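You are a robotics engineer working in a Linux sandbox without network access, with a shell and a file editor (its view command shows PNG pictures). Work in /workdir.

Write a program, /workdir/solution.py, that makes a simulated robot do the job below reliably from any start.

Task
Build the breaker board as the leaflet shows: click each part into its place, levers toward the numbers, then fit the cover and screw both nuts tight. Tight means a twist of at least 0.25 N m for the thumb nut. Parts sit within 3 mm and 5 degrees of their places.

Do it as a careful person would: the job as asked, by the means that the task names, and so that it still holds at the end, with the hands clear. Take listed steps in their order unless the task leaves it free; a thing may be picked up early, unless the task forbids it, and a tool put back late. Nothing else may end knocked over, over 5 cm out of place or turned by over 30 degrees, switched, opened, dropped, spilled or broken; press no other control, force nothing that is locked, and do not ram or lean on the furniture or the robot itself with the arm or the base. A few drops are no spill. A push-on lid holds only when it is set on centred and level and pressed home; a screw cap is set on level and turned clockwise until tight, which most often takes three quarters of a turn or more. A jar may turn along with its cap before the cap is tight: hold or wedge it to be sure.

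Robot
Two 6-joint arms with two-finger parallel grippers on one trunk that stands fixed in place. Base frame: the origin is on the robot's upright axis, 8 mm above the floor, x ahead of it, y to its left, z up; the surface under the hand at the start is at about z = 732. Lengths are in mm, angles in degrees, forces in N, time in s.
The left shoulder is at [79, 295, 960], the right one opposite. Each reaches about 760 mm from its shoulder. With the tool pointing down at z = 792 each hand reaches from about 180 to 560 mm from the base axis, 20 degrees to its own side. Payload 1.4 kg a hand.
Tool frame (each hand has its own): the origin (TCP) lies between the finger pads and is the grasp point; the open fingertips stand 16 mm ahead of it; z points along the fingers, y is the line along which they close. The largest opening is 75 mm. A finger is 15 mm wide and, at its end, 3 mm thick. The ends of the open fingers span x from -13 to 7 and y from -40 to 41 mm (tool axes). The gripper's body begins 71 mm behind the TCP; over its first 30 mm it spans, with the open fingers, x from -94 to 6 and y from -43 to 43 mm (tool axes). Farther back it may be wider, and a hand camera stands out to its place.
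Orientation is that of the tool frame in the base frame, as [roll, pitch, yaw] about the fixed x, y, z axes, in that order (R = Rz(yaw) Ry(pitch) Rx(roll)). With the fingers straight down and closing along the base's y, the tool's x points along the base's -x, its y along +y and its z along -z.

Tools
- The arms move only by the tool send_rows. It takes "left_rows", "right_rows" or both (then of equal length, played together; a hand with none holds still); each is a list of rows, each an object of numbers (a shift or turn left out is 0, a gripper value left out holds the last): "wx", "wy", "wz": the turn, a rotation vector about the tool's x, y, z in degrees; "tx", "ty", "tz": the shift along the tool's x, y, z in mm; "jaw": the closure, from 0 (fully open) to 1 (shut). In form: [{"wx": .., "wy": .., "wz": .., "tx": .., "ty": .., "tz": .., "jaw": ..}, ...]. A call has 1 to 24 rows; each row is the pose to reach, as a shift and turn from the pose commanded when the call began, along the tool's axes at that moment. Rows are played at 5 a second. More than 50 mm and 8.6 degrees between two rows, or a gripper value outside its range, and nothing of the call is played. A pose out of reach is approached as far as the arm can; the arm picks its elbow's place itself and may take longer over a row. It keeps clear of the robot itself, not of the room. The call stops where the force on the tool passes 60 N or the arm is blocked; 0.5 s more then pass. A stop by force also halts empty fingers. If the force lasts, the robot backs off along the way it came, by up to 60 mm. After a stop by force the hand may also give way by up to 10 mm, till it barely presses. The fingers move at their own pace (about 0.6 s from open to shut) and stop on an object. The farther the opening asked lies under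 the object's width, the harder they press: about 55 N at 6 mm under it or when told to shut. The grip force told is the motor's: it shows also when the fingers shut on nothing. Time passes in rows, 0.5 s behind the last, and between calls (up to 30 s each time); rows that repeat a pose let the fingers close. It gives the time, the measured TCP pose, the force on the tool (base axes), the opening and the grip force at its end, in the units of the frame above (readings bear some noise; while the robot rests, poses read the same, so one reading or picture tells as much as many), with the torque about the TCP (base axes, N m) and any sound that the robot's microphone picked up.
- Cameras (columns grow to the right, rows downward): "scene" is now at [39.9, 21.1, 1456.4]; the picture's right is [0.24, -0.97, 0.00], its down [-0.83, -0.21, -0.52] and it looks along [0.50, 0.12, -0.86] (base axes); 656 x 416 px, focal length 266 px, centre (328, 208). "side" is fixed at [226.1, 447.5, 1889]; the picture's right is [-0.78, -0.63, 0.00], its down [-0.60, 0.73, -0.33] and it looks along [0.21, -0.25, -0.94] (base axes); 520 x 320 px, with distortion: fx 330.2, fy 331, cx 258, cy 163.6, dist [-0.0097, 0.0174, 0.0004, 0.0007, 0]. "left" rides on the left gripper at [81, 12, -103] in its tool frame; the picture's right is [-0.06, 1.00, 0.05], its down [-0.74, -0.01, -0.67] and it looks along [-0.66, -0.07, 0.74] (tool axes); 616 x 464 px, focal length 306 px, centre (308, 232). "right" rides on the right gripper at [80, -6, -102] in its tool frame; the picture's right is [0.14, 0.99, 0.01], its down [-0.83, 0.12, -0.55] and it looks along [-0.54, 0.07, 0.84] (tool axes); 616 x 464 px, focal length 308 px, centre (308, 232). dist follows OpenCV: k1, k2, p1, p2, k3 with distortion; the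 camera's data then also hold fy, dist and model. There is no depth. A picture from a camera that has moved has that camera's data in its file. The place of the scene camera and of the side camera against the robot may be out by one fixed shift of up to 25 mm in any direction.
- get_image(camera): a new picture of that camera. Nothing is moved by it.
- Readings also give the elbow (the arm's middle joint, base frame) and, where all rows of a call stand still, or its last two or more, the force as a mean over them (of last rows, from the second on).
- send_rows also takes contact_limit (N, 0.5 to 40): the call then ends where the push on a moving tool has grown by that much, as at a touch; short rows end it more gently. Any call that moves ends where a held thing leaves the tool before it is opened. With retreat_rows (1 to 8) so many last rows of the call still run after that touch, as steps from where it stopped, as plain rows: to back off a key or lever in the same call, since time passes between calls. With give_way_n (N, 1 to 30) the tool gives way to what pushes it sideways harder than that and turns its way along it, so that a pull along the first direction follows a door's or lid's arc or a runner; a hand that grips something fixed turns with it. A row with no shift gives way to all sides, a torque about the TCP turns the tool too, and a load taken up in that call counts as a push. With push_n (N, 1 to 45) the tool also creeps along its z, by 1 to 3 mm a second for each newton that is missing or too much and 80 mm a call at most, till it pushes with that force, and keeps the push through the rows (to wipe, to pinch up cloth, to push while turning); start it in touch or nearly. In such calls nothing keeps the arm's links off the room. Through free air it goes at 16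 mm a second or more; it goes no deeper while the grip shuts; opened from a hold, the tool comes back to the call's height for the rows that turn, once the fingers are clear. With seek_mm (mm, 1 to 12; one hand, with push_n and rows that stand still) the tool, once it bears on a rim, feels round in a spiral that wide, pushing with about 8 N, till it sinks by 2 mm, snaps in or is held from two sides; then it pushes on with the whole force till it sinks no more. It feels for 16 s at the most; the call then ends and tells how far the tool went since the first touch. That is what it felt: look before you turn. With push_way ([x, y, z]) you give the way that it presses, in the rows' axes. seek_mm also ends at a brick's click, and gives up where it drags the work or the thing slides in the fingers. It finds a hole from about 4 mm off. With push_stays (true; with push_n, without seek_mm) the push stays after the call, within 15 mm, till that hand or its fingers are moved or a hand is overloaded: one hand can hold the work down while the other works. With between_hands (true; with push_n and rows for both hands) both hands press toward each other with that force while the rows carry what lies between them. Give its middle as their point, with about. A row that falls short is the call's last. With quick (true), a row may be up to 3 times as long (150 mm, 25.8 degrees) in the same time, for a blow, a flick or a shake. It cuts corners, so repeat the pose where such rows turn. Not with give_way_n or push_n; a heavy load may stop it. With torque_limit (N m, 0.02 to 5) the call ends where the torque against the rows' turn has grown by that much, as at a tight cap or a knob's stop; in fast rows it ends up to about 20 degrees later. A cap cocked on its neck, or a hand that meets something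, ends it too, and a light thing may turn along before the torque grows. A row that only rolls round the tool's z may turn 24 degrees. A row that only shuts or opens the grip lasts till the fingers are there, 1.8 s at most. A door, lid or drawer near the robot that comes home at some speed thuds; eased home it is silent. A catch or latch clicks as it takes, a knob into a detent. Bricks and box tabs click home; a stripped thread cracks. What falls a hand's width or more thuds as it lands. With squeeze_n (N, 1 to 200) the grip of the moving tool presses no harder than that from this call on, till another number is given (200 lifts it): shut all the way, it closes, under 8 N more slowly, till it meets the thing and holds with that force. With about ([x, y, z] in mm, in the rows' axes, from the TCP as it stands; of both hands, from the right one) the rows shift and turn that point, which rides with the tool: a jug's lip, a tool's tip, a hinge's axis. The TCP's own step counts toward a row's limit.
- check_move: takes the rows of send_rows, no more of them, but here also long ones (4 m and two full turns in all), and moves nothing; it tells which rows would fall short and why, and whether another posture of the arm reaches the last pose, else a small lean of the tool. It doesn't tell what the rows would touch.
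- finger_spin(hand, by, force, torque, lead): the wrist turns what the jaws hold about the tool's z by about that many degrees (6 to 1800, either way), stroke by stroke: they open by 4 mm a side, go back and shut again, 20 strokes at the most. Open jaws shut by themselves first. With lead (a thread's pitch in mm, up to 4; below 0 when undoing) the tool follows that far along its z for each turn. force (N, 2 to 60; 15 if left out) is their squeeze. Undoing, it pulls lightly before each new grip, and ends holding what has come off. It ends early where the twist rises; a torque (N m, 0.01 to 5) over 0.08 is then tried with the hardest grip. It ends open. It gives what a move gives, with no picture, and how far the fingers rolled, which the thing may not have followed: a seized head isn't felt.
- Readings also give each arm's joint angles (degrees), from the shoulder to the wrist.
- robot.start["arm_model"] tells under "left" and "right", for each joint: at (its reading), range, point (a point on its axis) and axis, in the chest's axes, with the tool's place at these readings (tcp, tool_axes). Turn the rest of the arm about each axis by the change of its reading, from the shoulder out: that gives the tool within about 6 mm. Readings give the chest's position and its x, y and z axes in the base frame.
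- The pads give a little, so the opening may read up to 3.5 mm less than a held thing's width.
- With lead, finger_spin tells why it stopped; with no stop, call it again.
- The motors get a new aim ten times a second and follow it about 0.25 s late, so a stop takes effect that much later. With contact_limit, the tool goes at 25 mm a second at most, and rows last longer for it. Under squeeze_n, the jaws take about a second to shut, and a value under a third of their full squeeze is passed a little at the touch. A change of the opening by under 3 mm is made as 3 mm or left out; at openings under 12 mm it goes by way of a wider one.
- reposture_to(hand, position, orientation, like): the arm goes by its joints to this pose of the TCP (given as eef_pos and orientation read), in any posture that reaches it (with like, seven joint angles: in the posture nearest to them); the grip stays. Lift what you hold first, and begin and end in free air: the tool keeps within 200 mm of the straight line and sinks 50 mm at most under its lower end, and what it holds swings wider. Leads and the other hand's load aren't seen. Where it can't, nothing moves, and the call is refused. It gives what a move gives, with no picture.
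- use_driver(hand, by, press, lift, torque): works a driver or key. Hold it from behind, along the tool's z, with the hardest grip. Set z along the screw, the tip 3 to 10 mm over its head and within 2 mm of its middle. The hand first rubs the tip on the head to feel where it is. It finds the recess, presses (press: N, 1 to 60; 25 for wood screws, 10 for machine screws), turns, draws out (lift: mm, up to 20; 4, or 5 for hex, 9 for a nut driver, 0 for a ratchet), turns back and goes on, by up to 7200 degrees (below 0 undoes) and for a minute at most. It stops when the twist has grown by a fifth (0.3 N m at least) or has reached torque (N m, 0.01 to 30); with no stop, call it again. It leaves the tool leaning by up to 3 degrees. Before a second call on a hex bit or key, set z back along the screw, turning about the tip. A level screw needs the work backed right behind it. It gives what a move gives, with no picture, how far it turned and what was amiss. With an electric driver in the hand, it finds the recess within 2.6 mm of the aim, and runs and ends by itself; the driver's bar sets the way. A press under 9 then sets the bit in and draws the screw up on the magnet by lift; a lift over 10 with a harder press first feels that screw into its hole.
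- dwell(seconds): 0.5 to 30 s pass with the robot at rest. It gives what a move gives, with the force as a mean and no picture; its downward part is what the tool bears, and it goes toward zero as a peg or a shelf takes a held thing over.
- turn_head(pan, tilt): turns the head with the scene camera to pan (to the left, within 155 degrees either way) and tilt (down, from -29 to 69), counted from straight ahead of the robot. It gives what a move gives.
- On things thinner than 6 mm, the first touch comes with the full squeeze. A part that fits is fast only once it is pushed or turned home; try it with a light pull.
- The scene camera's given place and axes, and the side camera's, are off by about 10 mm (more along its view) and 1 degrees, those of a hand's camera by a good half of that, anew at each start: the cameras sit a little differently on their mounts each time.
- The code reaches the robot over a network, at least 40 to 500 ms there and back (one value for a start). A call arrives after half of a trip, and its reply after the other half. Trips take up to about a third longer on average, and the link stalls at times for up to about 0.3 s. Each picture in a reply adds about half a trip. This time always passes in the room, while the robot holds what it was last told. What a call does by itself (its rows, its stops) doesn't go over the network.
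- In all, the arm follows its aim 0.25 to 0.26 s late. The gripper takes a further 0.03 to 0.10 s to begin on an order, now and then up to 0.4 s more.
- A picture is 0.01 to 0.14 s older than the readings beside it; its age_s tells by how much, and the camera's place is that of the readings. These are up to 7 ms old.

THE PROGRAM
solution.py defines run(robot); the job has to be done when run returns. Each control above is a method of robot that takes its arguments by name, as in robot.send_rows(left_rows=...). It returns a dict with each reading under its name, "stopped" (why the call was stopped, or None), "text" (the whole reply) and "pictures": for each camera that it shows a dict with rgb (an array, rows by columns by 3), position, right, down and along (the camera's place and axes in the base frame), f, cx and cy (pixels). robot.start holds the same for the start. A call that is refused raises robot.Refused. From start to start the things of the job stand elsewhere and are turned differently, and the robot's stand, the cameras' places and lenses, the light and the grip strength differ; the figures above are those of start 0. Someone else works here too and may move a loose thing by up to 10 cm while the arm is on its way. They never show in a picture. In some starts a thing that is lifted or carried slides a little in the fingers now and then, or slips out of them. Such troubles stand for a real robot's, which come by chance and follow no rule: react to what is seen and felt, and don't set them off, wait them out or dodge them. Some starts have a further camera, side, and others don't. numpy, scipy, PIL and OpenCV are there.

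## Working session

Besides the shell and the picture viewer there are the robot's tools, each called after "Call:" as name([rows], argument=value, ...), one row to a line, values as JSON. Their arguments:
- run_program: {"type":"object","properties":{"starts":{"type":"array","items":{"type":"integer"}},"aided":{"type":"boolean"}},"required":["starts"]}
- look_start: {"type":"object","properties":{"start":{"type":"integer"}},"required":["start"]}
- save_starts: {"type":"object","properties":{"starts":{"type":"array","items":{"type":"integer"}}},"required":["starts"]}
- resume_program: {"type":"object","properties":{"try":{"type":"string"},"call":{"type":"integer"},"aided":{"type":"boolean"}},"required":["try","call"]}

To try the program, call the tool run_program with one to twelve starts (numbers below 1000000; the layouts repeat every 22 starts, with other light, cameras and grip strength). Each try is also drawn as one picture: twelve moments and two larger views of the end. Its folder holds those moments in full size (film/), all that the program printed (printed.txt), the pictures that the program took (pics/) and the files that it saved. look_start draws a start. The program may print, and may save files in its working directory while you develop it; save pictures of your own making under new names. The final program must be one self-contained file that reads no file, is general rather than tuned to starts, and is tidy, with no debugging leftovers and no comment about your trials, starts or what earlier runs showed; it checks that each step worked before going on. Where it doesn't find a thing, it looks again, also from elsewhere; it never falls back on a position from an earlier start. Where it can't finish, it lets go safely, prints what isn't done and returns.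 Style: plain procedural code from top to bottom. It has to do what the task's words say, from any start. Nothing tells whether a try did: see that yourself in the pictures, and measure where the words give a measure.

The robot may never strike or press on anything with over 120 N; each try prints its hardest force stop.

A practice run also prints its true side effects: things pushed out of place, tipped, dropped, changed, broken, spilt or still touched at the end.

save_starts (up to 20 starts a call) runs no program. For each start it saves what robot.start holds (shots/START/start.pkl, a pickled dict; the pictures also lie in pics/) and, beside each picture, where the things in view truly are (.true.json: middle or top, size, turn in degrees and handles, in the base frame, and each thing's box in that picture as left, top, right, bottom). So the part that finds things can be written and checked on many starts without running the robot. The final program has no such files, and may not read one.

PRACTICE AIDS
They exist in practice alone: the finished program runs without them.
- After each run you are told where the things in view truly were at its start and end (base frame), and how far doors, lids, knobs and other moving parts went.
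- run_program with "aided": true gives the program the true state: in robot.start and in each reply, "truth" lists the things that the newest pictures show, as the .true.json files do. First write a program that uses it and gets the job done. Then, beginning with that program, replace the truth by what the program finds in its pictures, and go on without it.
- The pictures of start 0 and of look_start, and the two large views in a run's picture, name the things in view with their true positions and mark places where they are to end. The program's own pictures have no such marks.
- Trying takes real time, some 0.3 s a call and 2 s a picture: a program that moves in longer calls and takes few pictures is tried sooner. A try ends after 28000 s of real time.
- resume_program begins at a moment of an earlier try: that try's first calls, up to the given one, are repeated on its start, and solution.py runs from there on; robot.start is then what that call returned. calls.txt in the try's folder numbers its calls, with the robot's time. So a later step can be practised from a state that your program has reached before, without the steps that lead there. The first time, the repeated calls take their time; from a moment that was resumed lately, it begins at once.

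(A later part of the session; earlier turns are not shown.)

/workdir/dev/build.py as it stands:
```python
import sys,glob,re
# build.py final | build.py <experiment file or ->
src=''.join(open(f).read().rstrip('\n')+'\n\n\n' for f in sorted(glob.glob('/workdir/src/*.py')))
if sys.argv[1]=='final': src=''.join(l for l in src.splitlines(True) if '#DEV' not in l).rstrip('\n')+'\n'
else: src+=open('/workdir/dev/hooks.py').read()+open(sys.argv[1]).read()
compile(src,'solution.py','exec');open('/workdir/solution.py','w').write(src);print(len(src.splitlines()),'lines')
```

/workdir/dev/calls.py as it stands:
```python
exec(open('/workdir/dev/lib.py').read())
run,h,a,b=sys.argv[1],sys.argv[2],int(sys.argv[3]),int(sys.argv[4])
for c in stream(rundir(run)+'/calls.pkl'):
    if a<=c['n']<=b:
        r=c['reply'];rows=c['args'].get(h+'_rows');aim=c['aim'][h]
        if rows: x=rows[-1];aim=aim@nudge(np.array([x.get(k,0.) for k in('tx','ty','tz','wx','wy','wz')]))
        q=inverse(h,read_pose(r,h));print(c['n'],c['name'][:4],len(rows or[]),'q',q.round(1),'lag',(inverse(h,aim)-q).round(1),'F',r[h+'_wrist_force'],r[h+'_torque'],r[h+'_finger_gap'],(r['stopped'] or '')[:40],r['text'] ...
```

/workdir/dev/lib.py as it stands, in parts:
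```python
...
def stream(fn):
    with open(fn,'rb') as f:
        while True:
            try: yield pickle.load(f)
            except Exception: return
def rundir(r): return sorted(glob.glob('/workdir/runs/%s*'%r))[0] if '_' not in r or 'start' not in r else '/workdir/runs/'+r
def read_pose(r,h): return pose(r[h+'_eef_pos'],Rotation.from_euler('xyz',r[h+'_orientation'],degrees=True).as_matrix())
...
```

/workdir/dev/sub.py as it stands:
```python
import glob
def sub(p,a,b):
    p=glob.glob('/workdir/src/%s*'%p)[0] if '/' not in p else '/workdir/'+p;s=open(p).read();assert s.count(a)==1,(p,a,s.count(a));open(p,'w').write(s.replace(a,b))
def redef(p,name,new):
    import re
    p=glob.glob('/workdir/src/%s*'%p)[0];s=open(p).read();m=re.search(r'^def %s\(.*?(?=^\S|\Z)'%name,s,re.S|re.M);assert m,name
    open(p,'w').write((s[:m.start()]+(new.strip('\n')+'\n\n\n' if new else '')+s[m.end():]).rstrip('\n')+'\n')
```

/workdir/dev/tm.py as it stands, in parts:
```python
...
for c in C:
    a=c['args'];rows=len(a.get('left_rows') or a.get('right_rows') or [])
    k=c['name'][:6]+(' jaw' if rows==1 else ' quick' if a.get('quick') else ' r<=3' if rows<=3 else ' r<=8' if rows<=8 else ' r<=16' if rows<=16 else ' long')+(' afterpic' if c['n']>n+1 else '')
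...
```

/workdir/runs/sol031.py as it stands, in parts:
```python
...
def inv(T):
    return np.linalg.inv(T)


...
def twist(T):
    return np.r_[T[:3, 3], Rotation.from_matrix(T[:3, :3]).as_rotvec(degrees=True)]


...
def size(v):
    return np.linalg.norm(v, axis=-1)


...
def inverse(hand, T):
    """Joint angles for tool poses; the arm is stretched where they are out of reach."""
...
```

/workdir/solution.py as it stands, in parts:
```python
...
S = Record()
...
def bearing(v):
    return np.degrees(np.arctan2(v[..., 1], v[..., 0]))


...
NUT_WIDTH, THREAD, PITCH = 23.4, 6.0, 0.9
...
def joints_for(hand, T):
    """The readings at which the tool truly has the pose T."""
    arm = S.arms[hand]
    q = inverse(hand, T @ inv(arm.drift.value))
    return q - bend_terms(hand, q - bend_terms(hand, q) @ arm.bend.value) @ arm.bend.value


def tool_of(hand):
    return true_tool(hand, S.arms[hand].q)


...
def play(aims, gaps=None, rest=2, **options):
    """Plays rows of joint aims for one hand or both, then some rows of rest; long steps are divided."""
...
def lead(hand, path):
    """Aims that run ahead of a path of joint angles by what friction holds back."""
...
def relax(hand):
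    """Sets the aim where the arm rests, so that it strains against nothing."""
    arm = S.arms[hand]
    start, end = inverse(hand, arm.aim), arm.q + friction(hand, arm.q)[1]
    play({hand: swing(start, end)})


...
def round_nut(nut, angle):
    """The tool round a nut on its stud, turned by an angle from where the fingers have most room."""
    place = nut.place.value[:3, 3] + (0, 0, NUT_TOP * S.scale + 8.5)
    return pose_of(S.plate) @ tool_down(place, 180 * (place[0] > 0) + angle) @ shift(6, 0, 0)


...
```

Call:
run_program(starts=[880011,500007,123478,4242,90210,55555])

```text
start 880011: the program ran to its end; ended at 1949 s after 1291 calls; force stops 0; side effects: nb nut0 on the floor; picture: runs/038_start880011/film.png
truly, at the start (base frame, mm): breaker board back plate middle [561.0, 131.0, 769.0], turned -85.0 degrees; breaker board cover middle [689.0, 450.0, 768.0], turned -107.0 degrees; main switch middle [456.0, 587.0, 754.0], turned -74.0 degrees; earth leakage unit middle [388.0, 53.0, 754.0], turned -122.0 degrees; surge arrester middle [544.0, 405.0, 770.0], turned 56.0 degrees; stove circuit breaker middle [592.0, -153.0, 770.0], turned 46.0 degrees; geyser circuit breaker middle [450.0, -317.0, 770.0], turned -81.0 degrees; plug circuit breaker middle [602.0, -102.0, 770.0], turned -120.0 degrees; plug circuit breaker middle [498.0, 357.0, 770.0], turned 94.0 degrees; light circuit breaker middle [502.0, -390.0, 770.0], turned -129.0 degrees; light circuit breaker middle [667.0, -272.0, 770.0], turned 54.0 degrees; blanking module middle [381.0, 448.0, 744.0], turned 26.0 degrees; neutral bar middle [351.0, -81.0, 742.0], turned -91.0 degrees; earth bar middle [474.0, -96.0, 742.0], turned -112.0 degrees; thumb nut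 middle [394.0, -170.0, 743.0], turned -36.0 degrees; thumb nut middle [447.0, 257.0, 743.0], turned 62.0 degrees
truly, at the end (base frame, mm): breaker board back plate middle [398.0, 0.0, 769.0], turned -91.0 degrees; breaker board cover middle [399.0, 0.0, 774.0], turned -91.0 degrees; main switch middle [388.0, 94.0, 777.0], turned -91.0 degrees; earth leakage unit middle [388.0, 56.0, 777.0], turned -91.0 degrees; surge arrester middle [387.0, 28.0, 777.0], turned -91.0 degrees; stove circuit breaker middle [387.0, 10.0, 777.0], turned -91.0 degrees; geyser circuit breaker middle [387.0, -9.0, 777.0], turned -91.0 degrees; plug circuit breaker middle [386.0, -47.0, 777.0], turned -91.0 degrees; plug circuit breaker middle [386.0, -28.0, 777.0], turned -91.0 degrees; light circuit breaker middle [386.0, -66.0, 777.0], turned -91.0 degrees; light circuit breaker middle [385.0, -84.0, 777.0], turned -91.0 degrees; blanking module middle [385.0, -103.0, 773.0], turned 89.0 degrees; neutral bar middle [446.0, 55.0, 755.0], turned -91.0 degrees; earth bar middle [444.0, -57.0, 755.0], turned 89.0 degrees; thumb nut middle [-2169.0, 461.0, 7.0], turned 135.0 degrees; thumb nut middle [389.0, 128.0, 797.0], turned -20.0 degrees
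Giving up: a move was cut short.
Not done: nut, nut.

start 500007: the program ran to its end; ended at 2020 s after 1280 calls; force stops 0; side effects: none; picture: runs/038_start500007/film.png
truly, at the start (base frame, mm): breaker board back plate middle [560.0, 77.0, 773.0], turned -90.0 degrees; breaker board cover middle [557.0, 409.0, 771.0], turned -88.0 degrees; main switch middle [262.0, 534.0, 757.0], turned 140.0 degrees; earth leakage unit middle [475.0, -272.0, 757.0], turned 91.0 degrees; surge arrester middle [676.0, -115.0, 773.0], turned 108.0 degrees; stove circuit breaker middle [565.0, -396.0, 773.0], turned 88.0 degrees; geyser circuit breaker middle [415.0, 272.0, 773.0], turned 107.0 degrees; plug circuit breaker middle [537.0, -148.0, 773.0], turned 114.0 degrees; plug circuit breaker middle [308.0, 305.0, 773.0], turned -94.0 degrees; light circuit breaker middle [635.0, -208.0, 773.0], turned -104.0 degrees; light circuit breaker middle [653.0, -293.0, 773.0], turned -64.0 degrees; blanking module middle [286.0, 395.0, 747.0], turned -158.0 degrees; neutral bar middle [324.0, 154.0, 744.0], turned 65.0 degrees; earth bar middle [357.0, -114.0, 744.0], turned 135.0 degrees; thumb nut middle [545.0, -274.0, 746.0], turned 6.0 degrees; thumb nut middle [446.0, -84.0, 746.0], turned 80.0 degrees
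truly, at the end (base frame, mm): breaker board back plate middle [392.0, -4.0, 773.0], turned -93.0 degrees; breaker board cover middle [391.0, -4.0, 777.0], turned -93.0 degrees; main switch middle [386.0, 92.0, 781.0], turned -93.0 degrees; earth leakage unit middle [383.0, 54.0, 781.0], turned -93.0 degrees; surge arrester middle [382.0, 25.0, 781.0], turned -93.0 degrees; stove circuit breaker middle [381.0, 6.0, 781.0], turned -93.0 degrees; geyser circuit breaker middle [380.0, -13.0, 781.0], turned -93.0 degrees; plug circuit breaker middle [378.0, -32.0, 781.0], turned -93.0 degrees; plug circuit breaker middle [377.0, -51.0, 781.0], turned -93.0 degrees; light circuit breaker middle [376.0, -70.0, 781.0], turned -93.0 degrees; light circuit breaker middle [375.0, -89.0, 781.0], turned -94.0 degrees; blanking module middle [374.0, -108.0, 776.0], turned 87.0 degrees; earth bar middle [436.0, -64.0, 758.0], turned 87.0 degrees; thumb nut middle [388.0, 126.0, 799.0], turned -21.0 degrees; thumb nut middle [373.0, -133.0, 799.0], turned 84.0 degrees
The board is built.

start 123478: the program ran to its end; ended at 1830 s after 1171 calls; force stops 0; side effects: none; picture: runs/038_start123478/film.png
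truly, at the start (base frame, mm): breaker board back plate middle [525.0, 42.0, 778.0], turned -80.0 degrees; breaker board cover middle [579.0, 375.0, 777.0], turned -88.0 degrees; main switch middle [378.0, 542.0, 763.0], turned 23.0 degrees; earth leakage unit middle [314.0, -514.0, 763.0], turned -162.0 degrees; surge arrester middle [500.0, -207.0, 779.0], turned 63.0 degrees; stove circuit breaker middle [354.0, 147.0, 779.0], turned -113.0 degrees; geyser circuit breaker middle [450.0, -289.0, 779.0], turned -94.0 degrees; plug circuit breaker middle [598.0, -275.0, 779.0], turned -124.0 degrees; plug circuit breaker middle [392.0, -329.0, 779.0], turned -111.0 degrees; light circuit breaker middle [441.0, 314.0, 779.0], turned 84.0 degrees; light circuit breaker middle [557.0, -453.0, 779.0], turned -51.0 degrees; blanking module middle [316.0, 304.0, 754.0], turned -112.0 degrees; neutral bar middle [259.0, -286.0, 751.0], turned -78.0 degrees; earth bar middle [381.0, -153.0, 751.0], turned -167.0 degrees; thumb nut middle [311.0, -193.0, 752.0], turned -148.0 degrees; thumb nut middle [361.0, 27.0, 752.0], turned -136.0 degrees
truly, at the end (base frame, mm): breaker board back plate middle [330.0, -3.0, 778.0], turned -81.0 degrees; breaker board cover middle [330.0, -3.0, 783.0], turned -81.0 degrees; main switch middle [305.0, 87.0, 786.0], turned -81.0 degrees; earth leakage unit middle [310.0, 50.0, 786.0], turned -81.0 degrees; surge arrester middle [315.0, 23.0, 786.0], turned -81.0 degrees; stove circuit breaker middle [318.0, 4.0, 786.0], turned -81.0 degrees; geyser circuit breaker middle [321.0, -14.0, 786.0], turned -81.0 degrees; plug circuit breaker middle [327.0, -51.0, 786.0], turned -81.0 degrees; plug circuit breaker middle [324.0, -32.0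, 786.0], turned -81.0 degrees; light circuit breaker middle [330.0, -69.0, 786.0], turned -81.0 degrees; light circuit breaker middle [333.0, -87.0, 786.0], turned -81.0 degrees; blanking module middle [336.0, -106.0, 782.0], turned 100.0 degrees; neutral bar middle [367.0, 59.0, 764.0], turned 99.0 degrees; earth bar middle [385.0, -51.0, 764.0], turned 99.0 degrees; thumb nut middle [340.0, -130.0, 804.0], turned 3.0 degrees; thumb nut middle [299.0, 120.0, 804.0], turned -106.0 degrees
The board is built.

start 4242: the program ran to its end; ended at 2148 s after 1277 calls; force stops 0; side effects: none; picture: runs/038_start4242/film.png
truly, at the start (base frame, mm): breaker board back plate middle [528.0, -106.0, 786.0], turned -92.0 degrees; breaker board cover middle [732.0, 274.0, 785.0], turned 75.0 degrees; main switch middle [256.0, -332.0, 769.0], turned -161.0 degrees; earth leakage unit middle [462.0, 315.0, 769.0], turned 123.0 degrees; surge arrester middle [392.0, -437.0, 787.0], turned -144.0 degrees; stove circuit breaker middle [452.0, -368.0, 787.0], turned -123.0 degrees; geyser circuit breaker middle [433.0, -303.0, 787.0], turned -107.0 degrees; plug circuit breaker middle [466.0, -575.0, 787.0], turned -131.0 degrees; plug circuit breaker middle [481.0, 201.0, 787.0], turned -106.0 degrees; light circuit breaker middle [555.0, 136.0, 787.0], turned -107.0 degrees; light circuit breaker middle [548.0, -555.0, 787.0], turned -104.0 degrees; blanking module middle [419.0, 128.0, 758.0], turned 62.0 degrees; neutral bar middle [390.0, -84.0, 755.0], turned -95.0 degrees; earth bar middle [303.0, -181.0, 755.0], turned -59.0 degrees; thumb nut middle [318.0, -20.0, 756.0], turned -13.0 degrees; thumb nut middle [398.0, 50.0, 756.0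], turned -159.0 degrees
truly, at the end (base frame, mm): breaker board back plate middle [366.0, 10.0, 786.0], turned -86.0 degrees; breaker board cover middle [365.0, 11.0, 791.0], turned -86.0 degrees; main switch middle [346.0, 116.0, 795.0], turned -87.0 degrees; earth leakage unit middle [349.0, 73.0, 795.0], turned -86.0 degrees; surge arrester middle [351.0, 41.0, 795.0], turned -86.0 degrees; stove circuit breaker middle [352.0, 20.0, 795.0], turned -86.0 degrees; geyser circuit breaker middle [354.0, -1.0, 795.0], turned -86.0 degrees; plug circuit breaker middle [355.0, -22.0, 795.0], turned -87.0 degrees; plug circuit breaker middle [356.0, -44.0, 795.0], turned -86.0 degrees; light circuit breaker middle [358.0, -65.0, 795.0], turned -86.0 degrees; light circuit breaker middle [359.0, -86.0, 795.0], turned -86.0 degrees; blanking module middle [361.0, -107.0, 791.0], turned 94.0 degrees; neutral bar middle [415.0, 78.0, 770.0], turned 93.0 degrees; earth bar middle [423.0, -50.0, 770.0], turned 94.0 degrees; thumb nut middle [362.0, -135.0, 816.0], turned 21.0 degrees; thumb nut middle [344.0, 154.0, 816.0], turned 62.0 degrees
The board is built.

start 90210: the program ran to its end; ended at 2404 s after 1316 calls; force stops 0; side effects: none; picture: runs/038_start90210/film.png
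truly, at the start (base frame, mm): breaker board back plate middle [591.0, -31.0, 769.0], turned 82.0 degrees; breaker board cover middle [701.0, 321.0, 767.0], turned -98.0 degrees; main switch middle [450.0, 315.0, 752.0], turned -53.0 degrees; earth leakage unit middle [354.0, -299.0, 752.0], turned -80.0 degrees; surge arrester middle [381.0, -473.0, 770.0], turned -99.0 degrees; stove circuit breaker middle [479.0, -358.0, 770.0], turned 65.0 degrees; geyser circuit breaker middle [653.0, -311.0, 770.0], turned -121.0 degrees; plug circuit breaker middle [643.0, -246.0, 770.0], turned 73.0 degrees; plug circuit breaker middle [505.0, -443.0, 770.0], turned 77.0 degrees; light circuit breaker middle [566.0, 321.0, 770.0], turned -126.0 degrees; light circuit breaker middle [503.0, 221.0, 770.0], turned 82.0 degrees; blanking module middle [497.0, 521.0, 742.0], turned -53.0 degrees; neutral bar middle [348.0, -94.0, 739.0], turned 168.0 degrees; earth bar middle [738.0, -383.0, 739.0], turned -120.0 degrees; thumb nut middle [417.0, 180.0, 741.0], turned -3.0 degrees; thumb nut middle [481.0, -212.0, 741.0], turned -35.0 degrees
truly, at the end (base frame, mm): breaker board back plate middle [382.0, -27.0, 769.0], turned 89.0 degrees; breaker board cover middle [383.0, -27.0, 773.0], turned 89.0 degrees; main switch middle [393.0, -128.0, 778.0], turned 89.0 degrees; earth leakage unit middle [393.0, -88.0, 778.0], turned 89.0 degrees; surge arrester middle [393.0, -58.0, 778.0], turned 89.0 degrees; stove circuit breaker middle [394.0, -37.0, 778.0], turned 89.0 degrees; geyser circuit breaker middle [394.0, -17.0, 778.0], turned 90.0 degrees; plug circuit breaker middle [394.0, 23.0, 778.0], turned 89.0 degrees; plug circuit breaker middle [394.0, 3.0, 778.0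], turned 89.0 degrees; light circuit breaker middle [395.0, 63.0, 778.0], turned 89.0 degrees; light circuit breaker middle [395.0, 43.0, 778.0], turned 90.0 degrees; blanking module middle [395.0, 83.0, 773.0], turned 89.0 degrees; neutral bar middle [331.0, -87.0, 753.0], turned 89.0 degrees; earth bar middle [332.0, 34.0, 753.0], turned 89.0 degrees; thumb nut middle [395.0, 109.0, 797.0], turned 102.0 degrees; thumb nut middle [392.0, -164.0, 797.0], turned 49.0 degrees
The board is built.

start 55555: the program ran to its end; ended at 1837 s after 1144 calls; force stops 0; side effects: none; picture: runs/038_start55555/film.png
truly, at the start (base frame, mm): breaker board back plate middle [595.0, 68.0, 772.0], turned -104.0 degrees; breaker board cover middle [735.0, 441.0, 770.0], turned -81.0 degrees; main switch middle [416.0, 11.0, 756.0], turned 58.0 degrees; earth leakage unit middle [414.0, 434.0, 756.0], turned 26.0 degrees; surge arrester middle [571.0, -152.0, 773.0], turned 108.0 degrees; stove circuit breaker middle [588.0, -208.0, 773.0], turned 96.0 degrees; geyser circuit breaker middle [588.0, 271.0, 773.0], turned -98.0 degrees; plug circuit breaker middle [389.0, -387.0, 773.0], turned -90.0 degrees; plug circuit breaker middle [426.0, -292.0, 773.0], turned 110.0 degrees; light circuit breaker middle [458.0, -217.0, 773.0], turned -116.0 degrees; light circuit breaker middle [501.0, 324.0, 773.0], turned 72.0 degrees; blanking module middle [586.0, 432.0, 746.0], turned -135.0 degrees; neutral bar middle [266.0, -24.0, 743.0], turned 27.0 degrees; earth bar middle [428.0, -118.0, 743.0], turned -161.0 degrees; thumb nut middle [270.0, -217.0, 744.0], turned 46.0 degrees; thumb nut middle [368.0, 226.0, 744.0], turned 170.0 degrees
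truly, at the end (base frame, mm): breaker board back plate middle [333.0, 15.0, 772.0], turned -93.0 degrees; breaker board cover middle [332.0, 13.0, 776.0], turned -93.0 degrees; main switch middle [326.0, 113.0, 780.0], turned -93.0 degrees; earth leakage unit middle [324.0, 74.0, 780.0], turned -93.0 degrees; surge arrester middle [323.0, 45.0, 780.0], turned -93.0 degrees; stove circuit breaker middle [322.0, 25.0, 780.0], turned -93.0 degrees; geyser circuit breaker middle [321.0, 5.0, 780.0], turned -93.0 degrees; plug circuit breaker middle [319.0, -34.0, 780.0], turned -93.0 degrees; plug circuit breaker middle [320.0, -14.0, 780.0], turned -93.0 degrees; light circuit breaker middle [318.0, -54.0, 780.0], turned -93.0 degrees; light circuit breaker middle [317.0, -73.0, 780.0], turned -93.0 degrees; blanking module middle [316.0, -93.0, 776.0], turned 87.0 degrees; neutral bar middle [385.0, 71.0, 757.0], turned 87.0 degrees; earth bar middle [379.0, -47.0, 757.0], turned 87.0 degrees; thumb nut middle [314.0, -118.0, 799.0], turned 131.0 degrees; thumb nut middle [328.0, 149.0, 799.0], turned -46.0 degrees
The board is built.
```

```bash
cd /workdir; python3 dev/sm.py 038 | sed 's/CUT([^)]*)/CUT/g' | fold -w 240; grep -E "PLAN nut|SETBACK|CUT|DOWN nut|TIGHT" runs/038_start880011/log.txt | cut -c1-200 | head -14; grep -n -i -E "thud|heard" runs/038_start880011/calls.txt | grep -v snap | cut -c1-160 | head
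```

```text
== 038_start123478 1816/2588 ligb!l23:4@687 a.... ok nut!r0:5@920 a. T:True 32 nut!l15:7@1042 a. tq T:True 32
== 038_start4242 2133/2861 nut>l23:11@107 <<the nut isn't where it was @110>> earl>l45:14@419 SLIP << @438>> plur!l15:4@640 <<the plug breaker isn't where it was @644>> nut!l0:4@1028 a. tq T:True 32 nut!r7:4@1144 a. tq T:True 34
== 038_start500007 2006/2813 maiw!l7:1@340 a.... a.... ok nut!r23:7@993 a. T:True 32 nut!r30:12@1124 a. a. T:True 32
== 038_start55555 1821/2591 nut!l8:5@892 a. tq T:True 34 nut!r15:6@1011 a. tq T:True 34
== 038_start880011 1932/2409 nut>r0:8@33 SLIP << @49>> <<can't find the nut @128>> plur>r45:18@274 SLIP << @287>> cov!l23:14@1025 SLIP << @1037>> nut!l0:6@1081 a. CUT << @1132>> CUT << @1158>> CUT << @1176>> CUT << @1196>> CUT << @1225>> CU
T << @1244>> CUT << @1281>>
== 038_start90210 2387/3271 neul!r15:10@170 a. a. a. ok earb~r54:18@291 earl>r30:14@447 <<the earth leakage unit isn't where it was @453>> cov!l22:10@958 a. a. a. ok nut!r0:4@1028 a. tq T:True 41 nut!l15:5@1166 a. tq T:True 39
[33 48/165] PLAN nut>r0:8 q[ 28  36  20  32   0 -91] at[ 398 -166] to[ 424 -232]
[47 101/207] CUT right joints allow a turn about the tool's z of: [190.0, -50.0] | heard: thud | stopped in row 10 (right hand): the held thing left the tool; the commanded pose is now the measured on
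[49 103/208] SETBACK a move was cut short 
[128 229/357] SETBACK can't find the nut 
[200 367/496] PLAN nut>l7:9 q[-5 43  7 31  0 -5] at[450 262] to[360 356]
[285 501/632] CUT right joints allow a turn about the tool's z of: [160.0, -80.0] | stopped in row 7 (right hand): the held thing left the tool; the commanded pose is now the measured one
[287 503/633] SETBACK a move was cut short 
[1035 1552/1850] CUT left joints allow a turn about the tool's z of: [40.0, -190.0] | stopped in row 5 (left hand): the held thing left the tool; the commanded pose is now the measured one
[1037 1554/1851] SETBACK a move was cut short 
[1081 1612/1930] PLAN nut!l0:6 q[ 12  35  24  30   0 -13] at[360 356] toFalse
[1110 1657/1983]   DOWN nut left 0 [-0.54 -0.2   3.98  0.06  0.44 -0.01]
[1130 1695/2044] CUT left hand out of reach, approached as far as the arm can: row 1 (row 1: the arm can't take that pose from this posture; short by 0.0 mm and 3.0 degrees) | left joints allow a turn
[1132 1696/2045] SETBACK a move was cut short 
[1156 1734/2094] CUT left hand out of reach, approached as far as the arm can: row 1 (row 1: the arm can't take that pose from this posture; short by 0.0 mm and 3.0 degrees) | left joints allow a turn
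```

```bash
cd /workdir && python3 dev/calls.py 038_start880011 left 1127 1130 | cut -c1-140; cat > /tmp/t.py <<'E'
exec(open('/workdir/dev/lib.py').read())
for run in ('038_start880011','034_start77','033_start72'):
    C=list(stream(rundir(run)+'/calls.pkl'))
    for i,c in enumerate(C):
        if 'out of reach' in c['reply']['text']:
            p=C[i-1];h='left';A=c['aim'][h];M=read_pose(p['reply'],h)
            print(run[4:],c['n'],list(c['args'])[1:],list(c['args']['left_rows'][0].values())[:6],'aimq',inverse(h,A).round(0),'lag',size(twist(inv(M)@A)[3:]).round(1),[l for l in c['reply']['text'].split('\n') if 'reach' in l][0][56:].replace("the arm can't take that pose from this posture",'')[:70])
E
python3 /tmp/t.py
```

```text
1127 send 6 q [-33.   30.9  13.7  46.1  -2.1  85.8] lag [-0.2 -1.2  0.6 -1.5 -0.1  1.6] F [4.5, -3.1, -0.2] [-0.01, -0.28, 0.06] 22.1  
1128 send 6 q [-29.9  36.9   3.5  49.8  -2.   30. ] lag [ 0.4  1.8 -1.5  1.4 -0.1 -1.5] F [-7.5, 4.1, 1.0] [-0.15, -0.06, -0.08] 30.9  
1129 send 6 q [-33.1  30.8  13.7  46.2  -2.3  85.6] lag [-0.1 -1.1  0.7 -1.7  0.1  1.8] F [3.3, -3.3, 1.3] [-0.07, -0.21, 0.1] 22.1  
1130 send 6 q [-33.   30.8  13.7  46.2  -2.3  85.7] lag [  3.5   7.9 -11.6   4.9   0.2 -57.2] F [0.6, 0.1, -0.5] [-0.01, 0.0, 0.02] 31.1  
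start880011 1130 ['quick'] [0.0, 0.0, 0.0, -0.0, -0.0, 0.0] aimq [-33.  30.  14.  45.  -2.  87.] lag 2.9 : row 1 (row 1: ; short by 0.0 mm and 3.0 degrees)
start880011 1156 ['quick'] [-0.0, -0.0, -0.0, 0.0, 0.0, -0.0] aimq [-33.  30.  15.  44.  -2.  88.] lag 2.9 : row 1 (row 1: ; short by 0.0 mm and 3.0 degrees)
start880011 1174 ['quick'] [-0.0, -0.0, 0.0, -0.0, 0.0, -0.0] aimq [-33.  30.  15.  44.  -1.  88.] lag 3.1 : row 1 (row 1: ; short by 0.0 mm and 3.0 degrees)
start880011 1194 ['quick'] [0.0, 0.0, 0.0, -0.0, -0.0, 0.0] aimq [-33.  30.  15.  44.  -2.  87.] lag 2.8 : row 1 (row 1: ; short by 0.0 mm and 3.0 degrees)
start880011 1223 ['quick'] [0.0, -0.0, 0.0, 0.0, 0.0, 0.0] aimq [-33.  30.  15.  44.  -2.  88.] lag 2.9 : row 1 (row 1: ; short by 0.0 mm and 3.0 degrees)
start880011 1242 ['quick'] [0.0, 0.0, 0.0, -0.0, 0.0, 0.0] aimq [-33.  30.  14.  44.  -1.  88.] lag 2.9 : row 1 (row 1: ; short by 0.0 mm and 3.0 degrees)
start880011 1279 ['quick'] [0.0, -0.0, -0.0, 0.0, 0.0, -0.0] aimq [-33.  30.  15.  44.  -2.  88.] lag 2.8 : row 1 (row 1: ; short by 0.0 mm and 3.0 degrees)
start77 1132 ['quick'] [0.0, 0.0, 0.0, 0.0, 0.0, -0.0] aimq [-32.  30.  14.  44.  -1.  88.] lag 3.0 : row 1 (row 1: ; short by 0.0 mm and 3.0 degrees)
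start72 1150 ['quick'] [0.0, 0.0, -0.0, -0.0, 0.0, 0.0] aimq [-34.  26.  23.  42.   2.  99.] lag 3.3 : row 1 (row 1: ; short by 0.0 mm and 3.0 degrees)
```

```bash
cd /workdir && python3 - <<'E'
exec(open('/workdir/dev/sub.py').read())
redef('75','stroke','''
def stroke(hand, nut, angle, shut, **options):
    """Opens or shuts the jaws with the arm at ease, then turns the tool round the nut to an angle; gives the twist that it feels."""
    arm = S.arms[hand]
    if size(twist(inv(read_pose(S.reply, hand)) @ arm.aim)[3:]) > 2.4:
        relax(hand)
    start = bearing((inv(round_nut(nut, 0)) @ tool_of(hand))[0, :3])
    path = [joints_for(hand, round_nut(nut, step)) for step in np.linspace(start, angle, 2 + int(abs(angle - start) / 15))[1:]]
    aims = [inverse(hand, arm.aim)] + lead(hand, path)
    return play({hand: aims}, {hand: 0 if shut else NUT_WIDTH * S.scale + 9}, 1, quick=True, **options)[hand + '_torque'][2]
''')
E
python3 dev/build.py final; cat > dev/chk.py <<'E'
import ast,re,builtins,collections
s=open('/workdir/solution.py').read();T=ast.parse(s)
loads=collections.Counter(n.id for n in ast.walk(T) if isinstance(n,ast.Name) and isinstance(n.ctx,ast.Load))
top=set()
for n in T.body:
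    if isinstance(n,(ast.FunctionDef,ast.ClassDef)):
        if n.name in top: print('dup',n.name)
        top.add(n.name)
    elif isinstance(n,ast.Assign): top|={x.id for t in n.targets for x in ast.walk(t) if isinstance(x,ast.Name)}
    elif isinstance(n,(ast.Import,ast.ImportFrom)): top|={a.asname or a.name for a in n.names}
print('unused top',[t for t in top if not loads[t]])
for f in T.body:
    if isinstance(f,ast.FunctionDef):
        st={n.id for n in ast.walk(f) if isinstance(n,ast.Name) and isinstance(n.ctx,ast.Store)}|{a.arg for a in ast.walk(f) if isinstance(a,ast.arg)}|{n.name for n in ast.walk(f) if isinstance(n,(ast.FunctionDef,ast.ExceptHandler)) and n is not f and n.name}
        ld={n.id for n in ast.walk(f) if isinstance(n,ast.Name) and isinstance(n.ctx,ast.Load)}
        if st-ld-{'_'}: print('unused in',f.name,st-ld-{'_'})
        if ld-st-top-set(dir(builtins)): print('undefined in',f.name,ld-st-top-set(dir(builtins)))
        if st&top: print('shadows in',f.name,st&top)
attrs={n.attr for n in ast.walk(T) if isinstance(n,ast.Attribute) and isinstance(n.ctx,ast.Load)}
made={k.arg for n in ast.walk(T) if isinstance(n,ast.Call) and getattr(n.func,'id','')=='Record' for k in n.keywords}|{n.attr for n in ast.walk(T) if isinstance(n,ast.Attribute) and isinstance(n.ctx,ast.Store)}
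print('unread fields',made-attrs-{None});print('longest',max(map(len,s.split('\n'))),'over 130:',sum(len(l)>130 for l in s.split('\n')),re.findall(r'.*(?:DEV|open\(|truth|pickle|\blog\().*',s))
E
python3 dev/chk.py
```

```text
2330 lines
unused top ['run']
shadows in inverse {'swing'}
shadows in make_shapes {'look'}
shadows in facing_edges {'sight'}
shadows in rough_fit {'spread'}
shadows in discover {'line'}
shadows in plan_next {'rake'}
unread fields {'number', 'told', 'weight', 'force'}
longest 140 over 130: 8 []
```

```bash
cd /workdir && ls && ls src dev && python3 dev/chk.py && wc -l solution.py
```

```text
dev
pics
runs
shots
solution.py
src
start0
v
dev:
P.json
armerr.py
base0.py
bench.py
build.py
calls.py
chk.py
cover.py
det.py
dims.py
downs.py
e1.py
e2.py
e3.py
e30.py
e4.py
e5.py
e6.py
e7.py
e8.py
fing.py
flip.py
full.py
hooks.py
hues.py
layouts.json
lg.sh
lib.py
maps.py
match.py
mont.py
nuts.py
off0.py
par.py
pl.sh
plan.py
replay.py
res.sh
s2.sh
show.py
sm.py
st2.py
strokes.py
sub.py
surv.py
tm.py
tr.py

src:
10_geometry.py
20_shapes.py
25_parts.py
30_vision.py
40_estimate.py
45_finding.py
50_motion.py
60_planning.py
70_handling.py
75_fitting.py
78_survey.py
80_job.py
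90_begin.py
unused top ['run']
shadows in inverse {'swing'}
shadows in make_shapes {'look'}
shadows in facing_edges {'sight'}
shadows in rough_fit {'spread'}
shadows in discover {'line'}
shadows in plan_next {'rake'}
unread fields {'weight', 'number', 'told', 'force'}
longest 140 over 130: 8 []
2330 solution.py
```

```bash
cd /workdir && grep -n "told" src/*.py | head -20; echo; grep -n "weight" src/*.py dev/hooks.py | head -30; echo; grep -n "\.force\b\|force=" src/*.py dev/hooks.py | head; echo; awk 'length>130{print FILENAME": "FNR": "length}' src/*.py; cat dev/build.py; cat dev/sub.py
```

```text
src/30_vision.py:3:def told_pose(picture):
src/30_vision.py:15:                  told=told_pose(picture), f=picture['f'],
src/90_begin.py:12:                              mount=add_unknown(inv(start) @ told_pose(robot.start['pictures'][hand]), [3.5, 3.5, 8.0, 0.5, 0.5, 0.5]))

src/10_geometry.py:150:def weight_torques(hand, q):
src/10_geometry.py:151:    """About what the arm's own weight puts on each joint, in N m."""
src/30_vision.py:211:            weights = worth / (1 + ((offsets - (steps @ edges.J.T)[..., None]) / width) ** 2) ** 2
src/30_vision.py:212:            choice, weight = weights.argmax(2), weights.max(2)
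src/30_vision.py:213:            H, g = trust * (edges.J.T * weight[:, None]) @ edges.J, trust * (weight * offsets[each, choice]) @ edges.J
src/30_vision.py:215:        best = np.argmax(trust * weight.sum(1) - 0.5 * ((steps + off) @ prior * (steps + off)).sum(1))
src/30_vision.py:216:        step, choice, weight, H, g = (rows[best] for rows in (steps, choice, weight, H, g))
src/30_vision.py:223:                  strain=off @ prior @ off, edges=edges, weight=weight)
src/40_estimate.py:50:    """How offsets and sag under the arm's weight add to the joints' readings."""
src/40_estimate.py:51:    return np.c_[np.eye(6), np.diag(weight_torques(hand, q) - [0, 7, 5, 0, 0, 0])[:, 1:5]]
src/40_estimate.py:117:def learn(slopes, weight, pull, floor=0.0):
src/40_estimate.py:118:    """A Kalman step for a measurement that is given by its weight matrix and its pull."""
src/40_estimate.py:120:    gain = lever @ inv(np.eye(len(slopes)) + weight @ (slopes @ lever + floor))
src/40_estimate.py:121:    S.doubt -= gain @ weight @ lever.T
src/45_finding.py:160:        weight, pull = np.zeros_like(S.doubt), np.zeros(len(S.doubt))
src/45_finding.py:163:            weight[item.at, item.at], pull[item.at] = item.doubts ** -2.0, off / item.doubts ** 2
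src/45_finding.py:166:            weight[np.ix_(thing.place.at, thing.place.at)] = inv(level_doubt(thing, thing.place.value, 200, 60, 0.3, 0.15))
src/45_finding.py:169:            drift, H, g = S.arms[view.hand].drift, np.zeros_like(weight), np.zeros_like(pull)
src/45_finding.py:180:            weight += (H - share @ H[drift.at]) * np.outer(rest, rest)
src/45_finding.py:182:        S.doubt = inv(weight)
src/50_motion.py:34:    load = weight_torques(hand, q)
dev/hooks.py:16:    with open('fits.pkl','ab') as f: pickle.dump((D.pics,thing.kind,found,fit.edges.pixel.astype('f4'),fit.weight.astype('f2')),f)

src/50_motion.py:27:        arm.gap, arm.force = reply[hand + '_finger_gap'], np.array(reply[hand + '_wrist_force'])
src/75_fitting.py:86:            log('  press', force, S.arms[hand].force, S.snapped)  #DEV
dev/hooks.py:43:    a=S.arms[h];T=tool_of(h);log(tag,'tip',np.round(carry(T,np.array([0,0,16.]))-[0,0,table_z()],1),'lag',np.round(inverse(h,a.aim)-a.q,2),'F',a.force,S.reply[h+'_torque'],'gap',a.gap,S.reply['stopped'])

src/25_parts.py: 94: 133
src/45_finding.py: 113: 138
src/60_planning.py: 58: 132
src/75_fitting.py: 162: 133
src/75_fitting.py: 184: 134
src/75_fitting.py: 198: 140
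src/78_survey.py: 14: 137
src/90_begin.py: 12: 135
import sys,glob,re
# build.py final | build.py <experiment file or ->
src=''.join(open(f).read().rstrip('\n')+'\n\n\n' for f in sorted(glob.glob('/workdir/src/*.py')))
if sys.argv[1]=='final': src=''.join(l for l in src.splitlines(True) if '#DEV' not in l).rstrip('\n')+'\n'
else: src+=open('/workdir/dev/hooks.py').read()+open(sys.argv[1]).read()
compile(src,'solution.py','exec');open('/workdir/solution.py','w').write(src);print(len(src.splitlines()),'lines')
import glob
def sub(p,a,b):
    p=glob.glob('/workdir/src/%s*'%p)[0] if '/' not in p else '/workdir/'+p;s=open(p).read();assert s.count(a)==1,(p,a,s.count(a));open(p,'w').write(s.replace(a,b))
def redef(p,name,new):
    import re
    p=glob.glob('/workdir/src/%s*'%p)[0];s=open(p).read();m=re.search(r'^def %s\(.*?(?=^\S|\Z)'%name,s,re.S|re.M);assert m,name
    open(p,'w').write((s[:m.start()]+(new.strip('\n')+'\n\n\n' if new else '')+s[m.end():]).rstrip('\n')+'\n')
```

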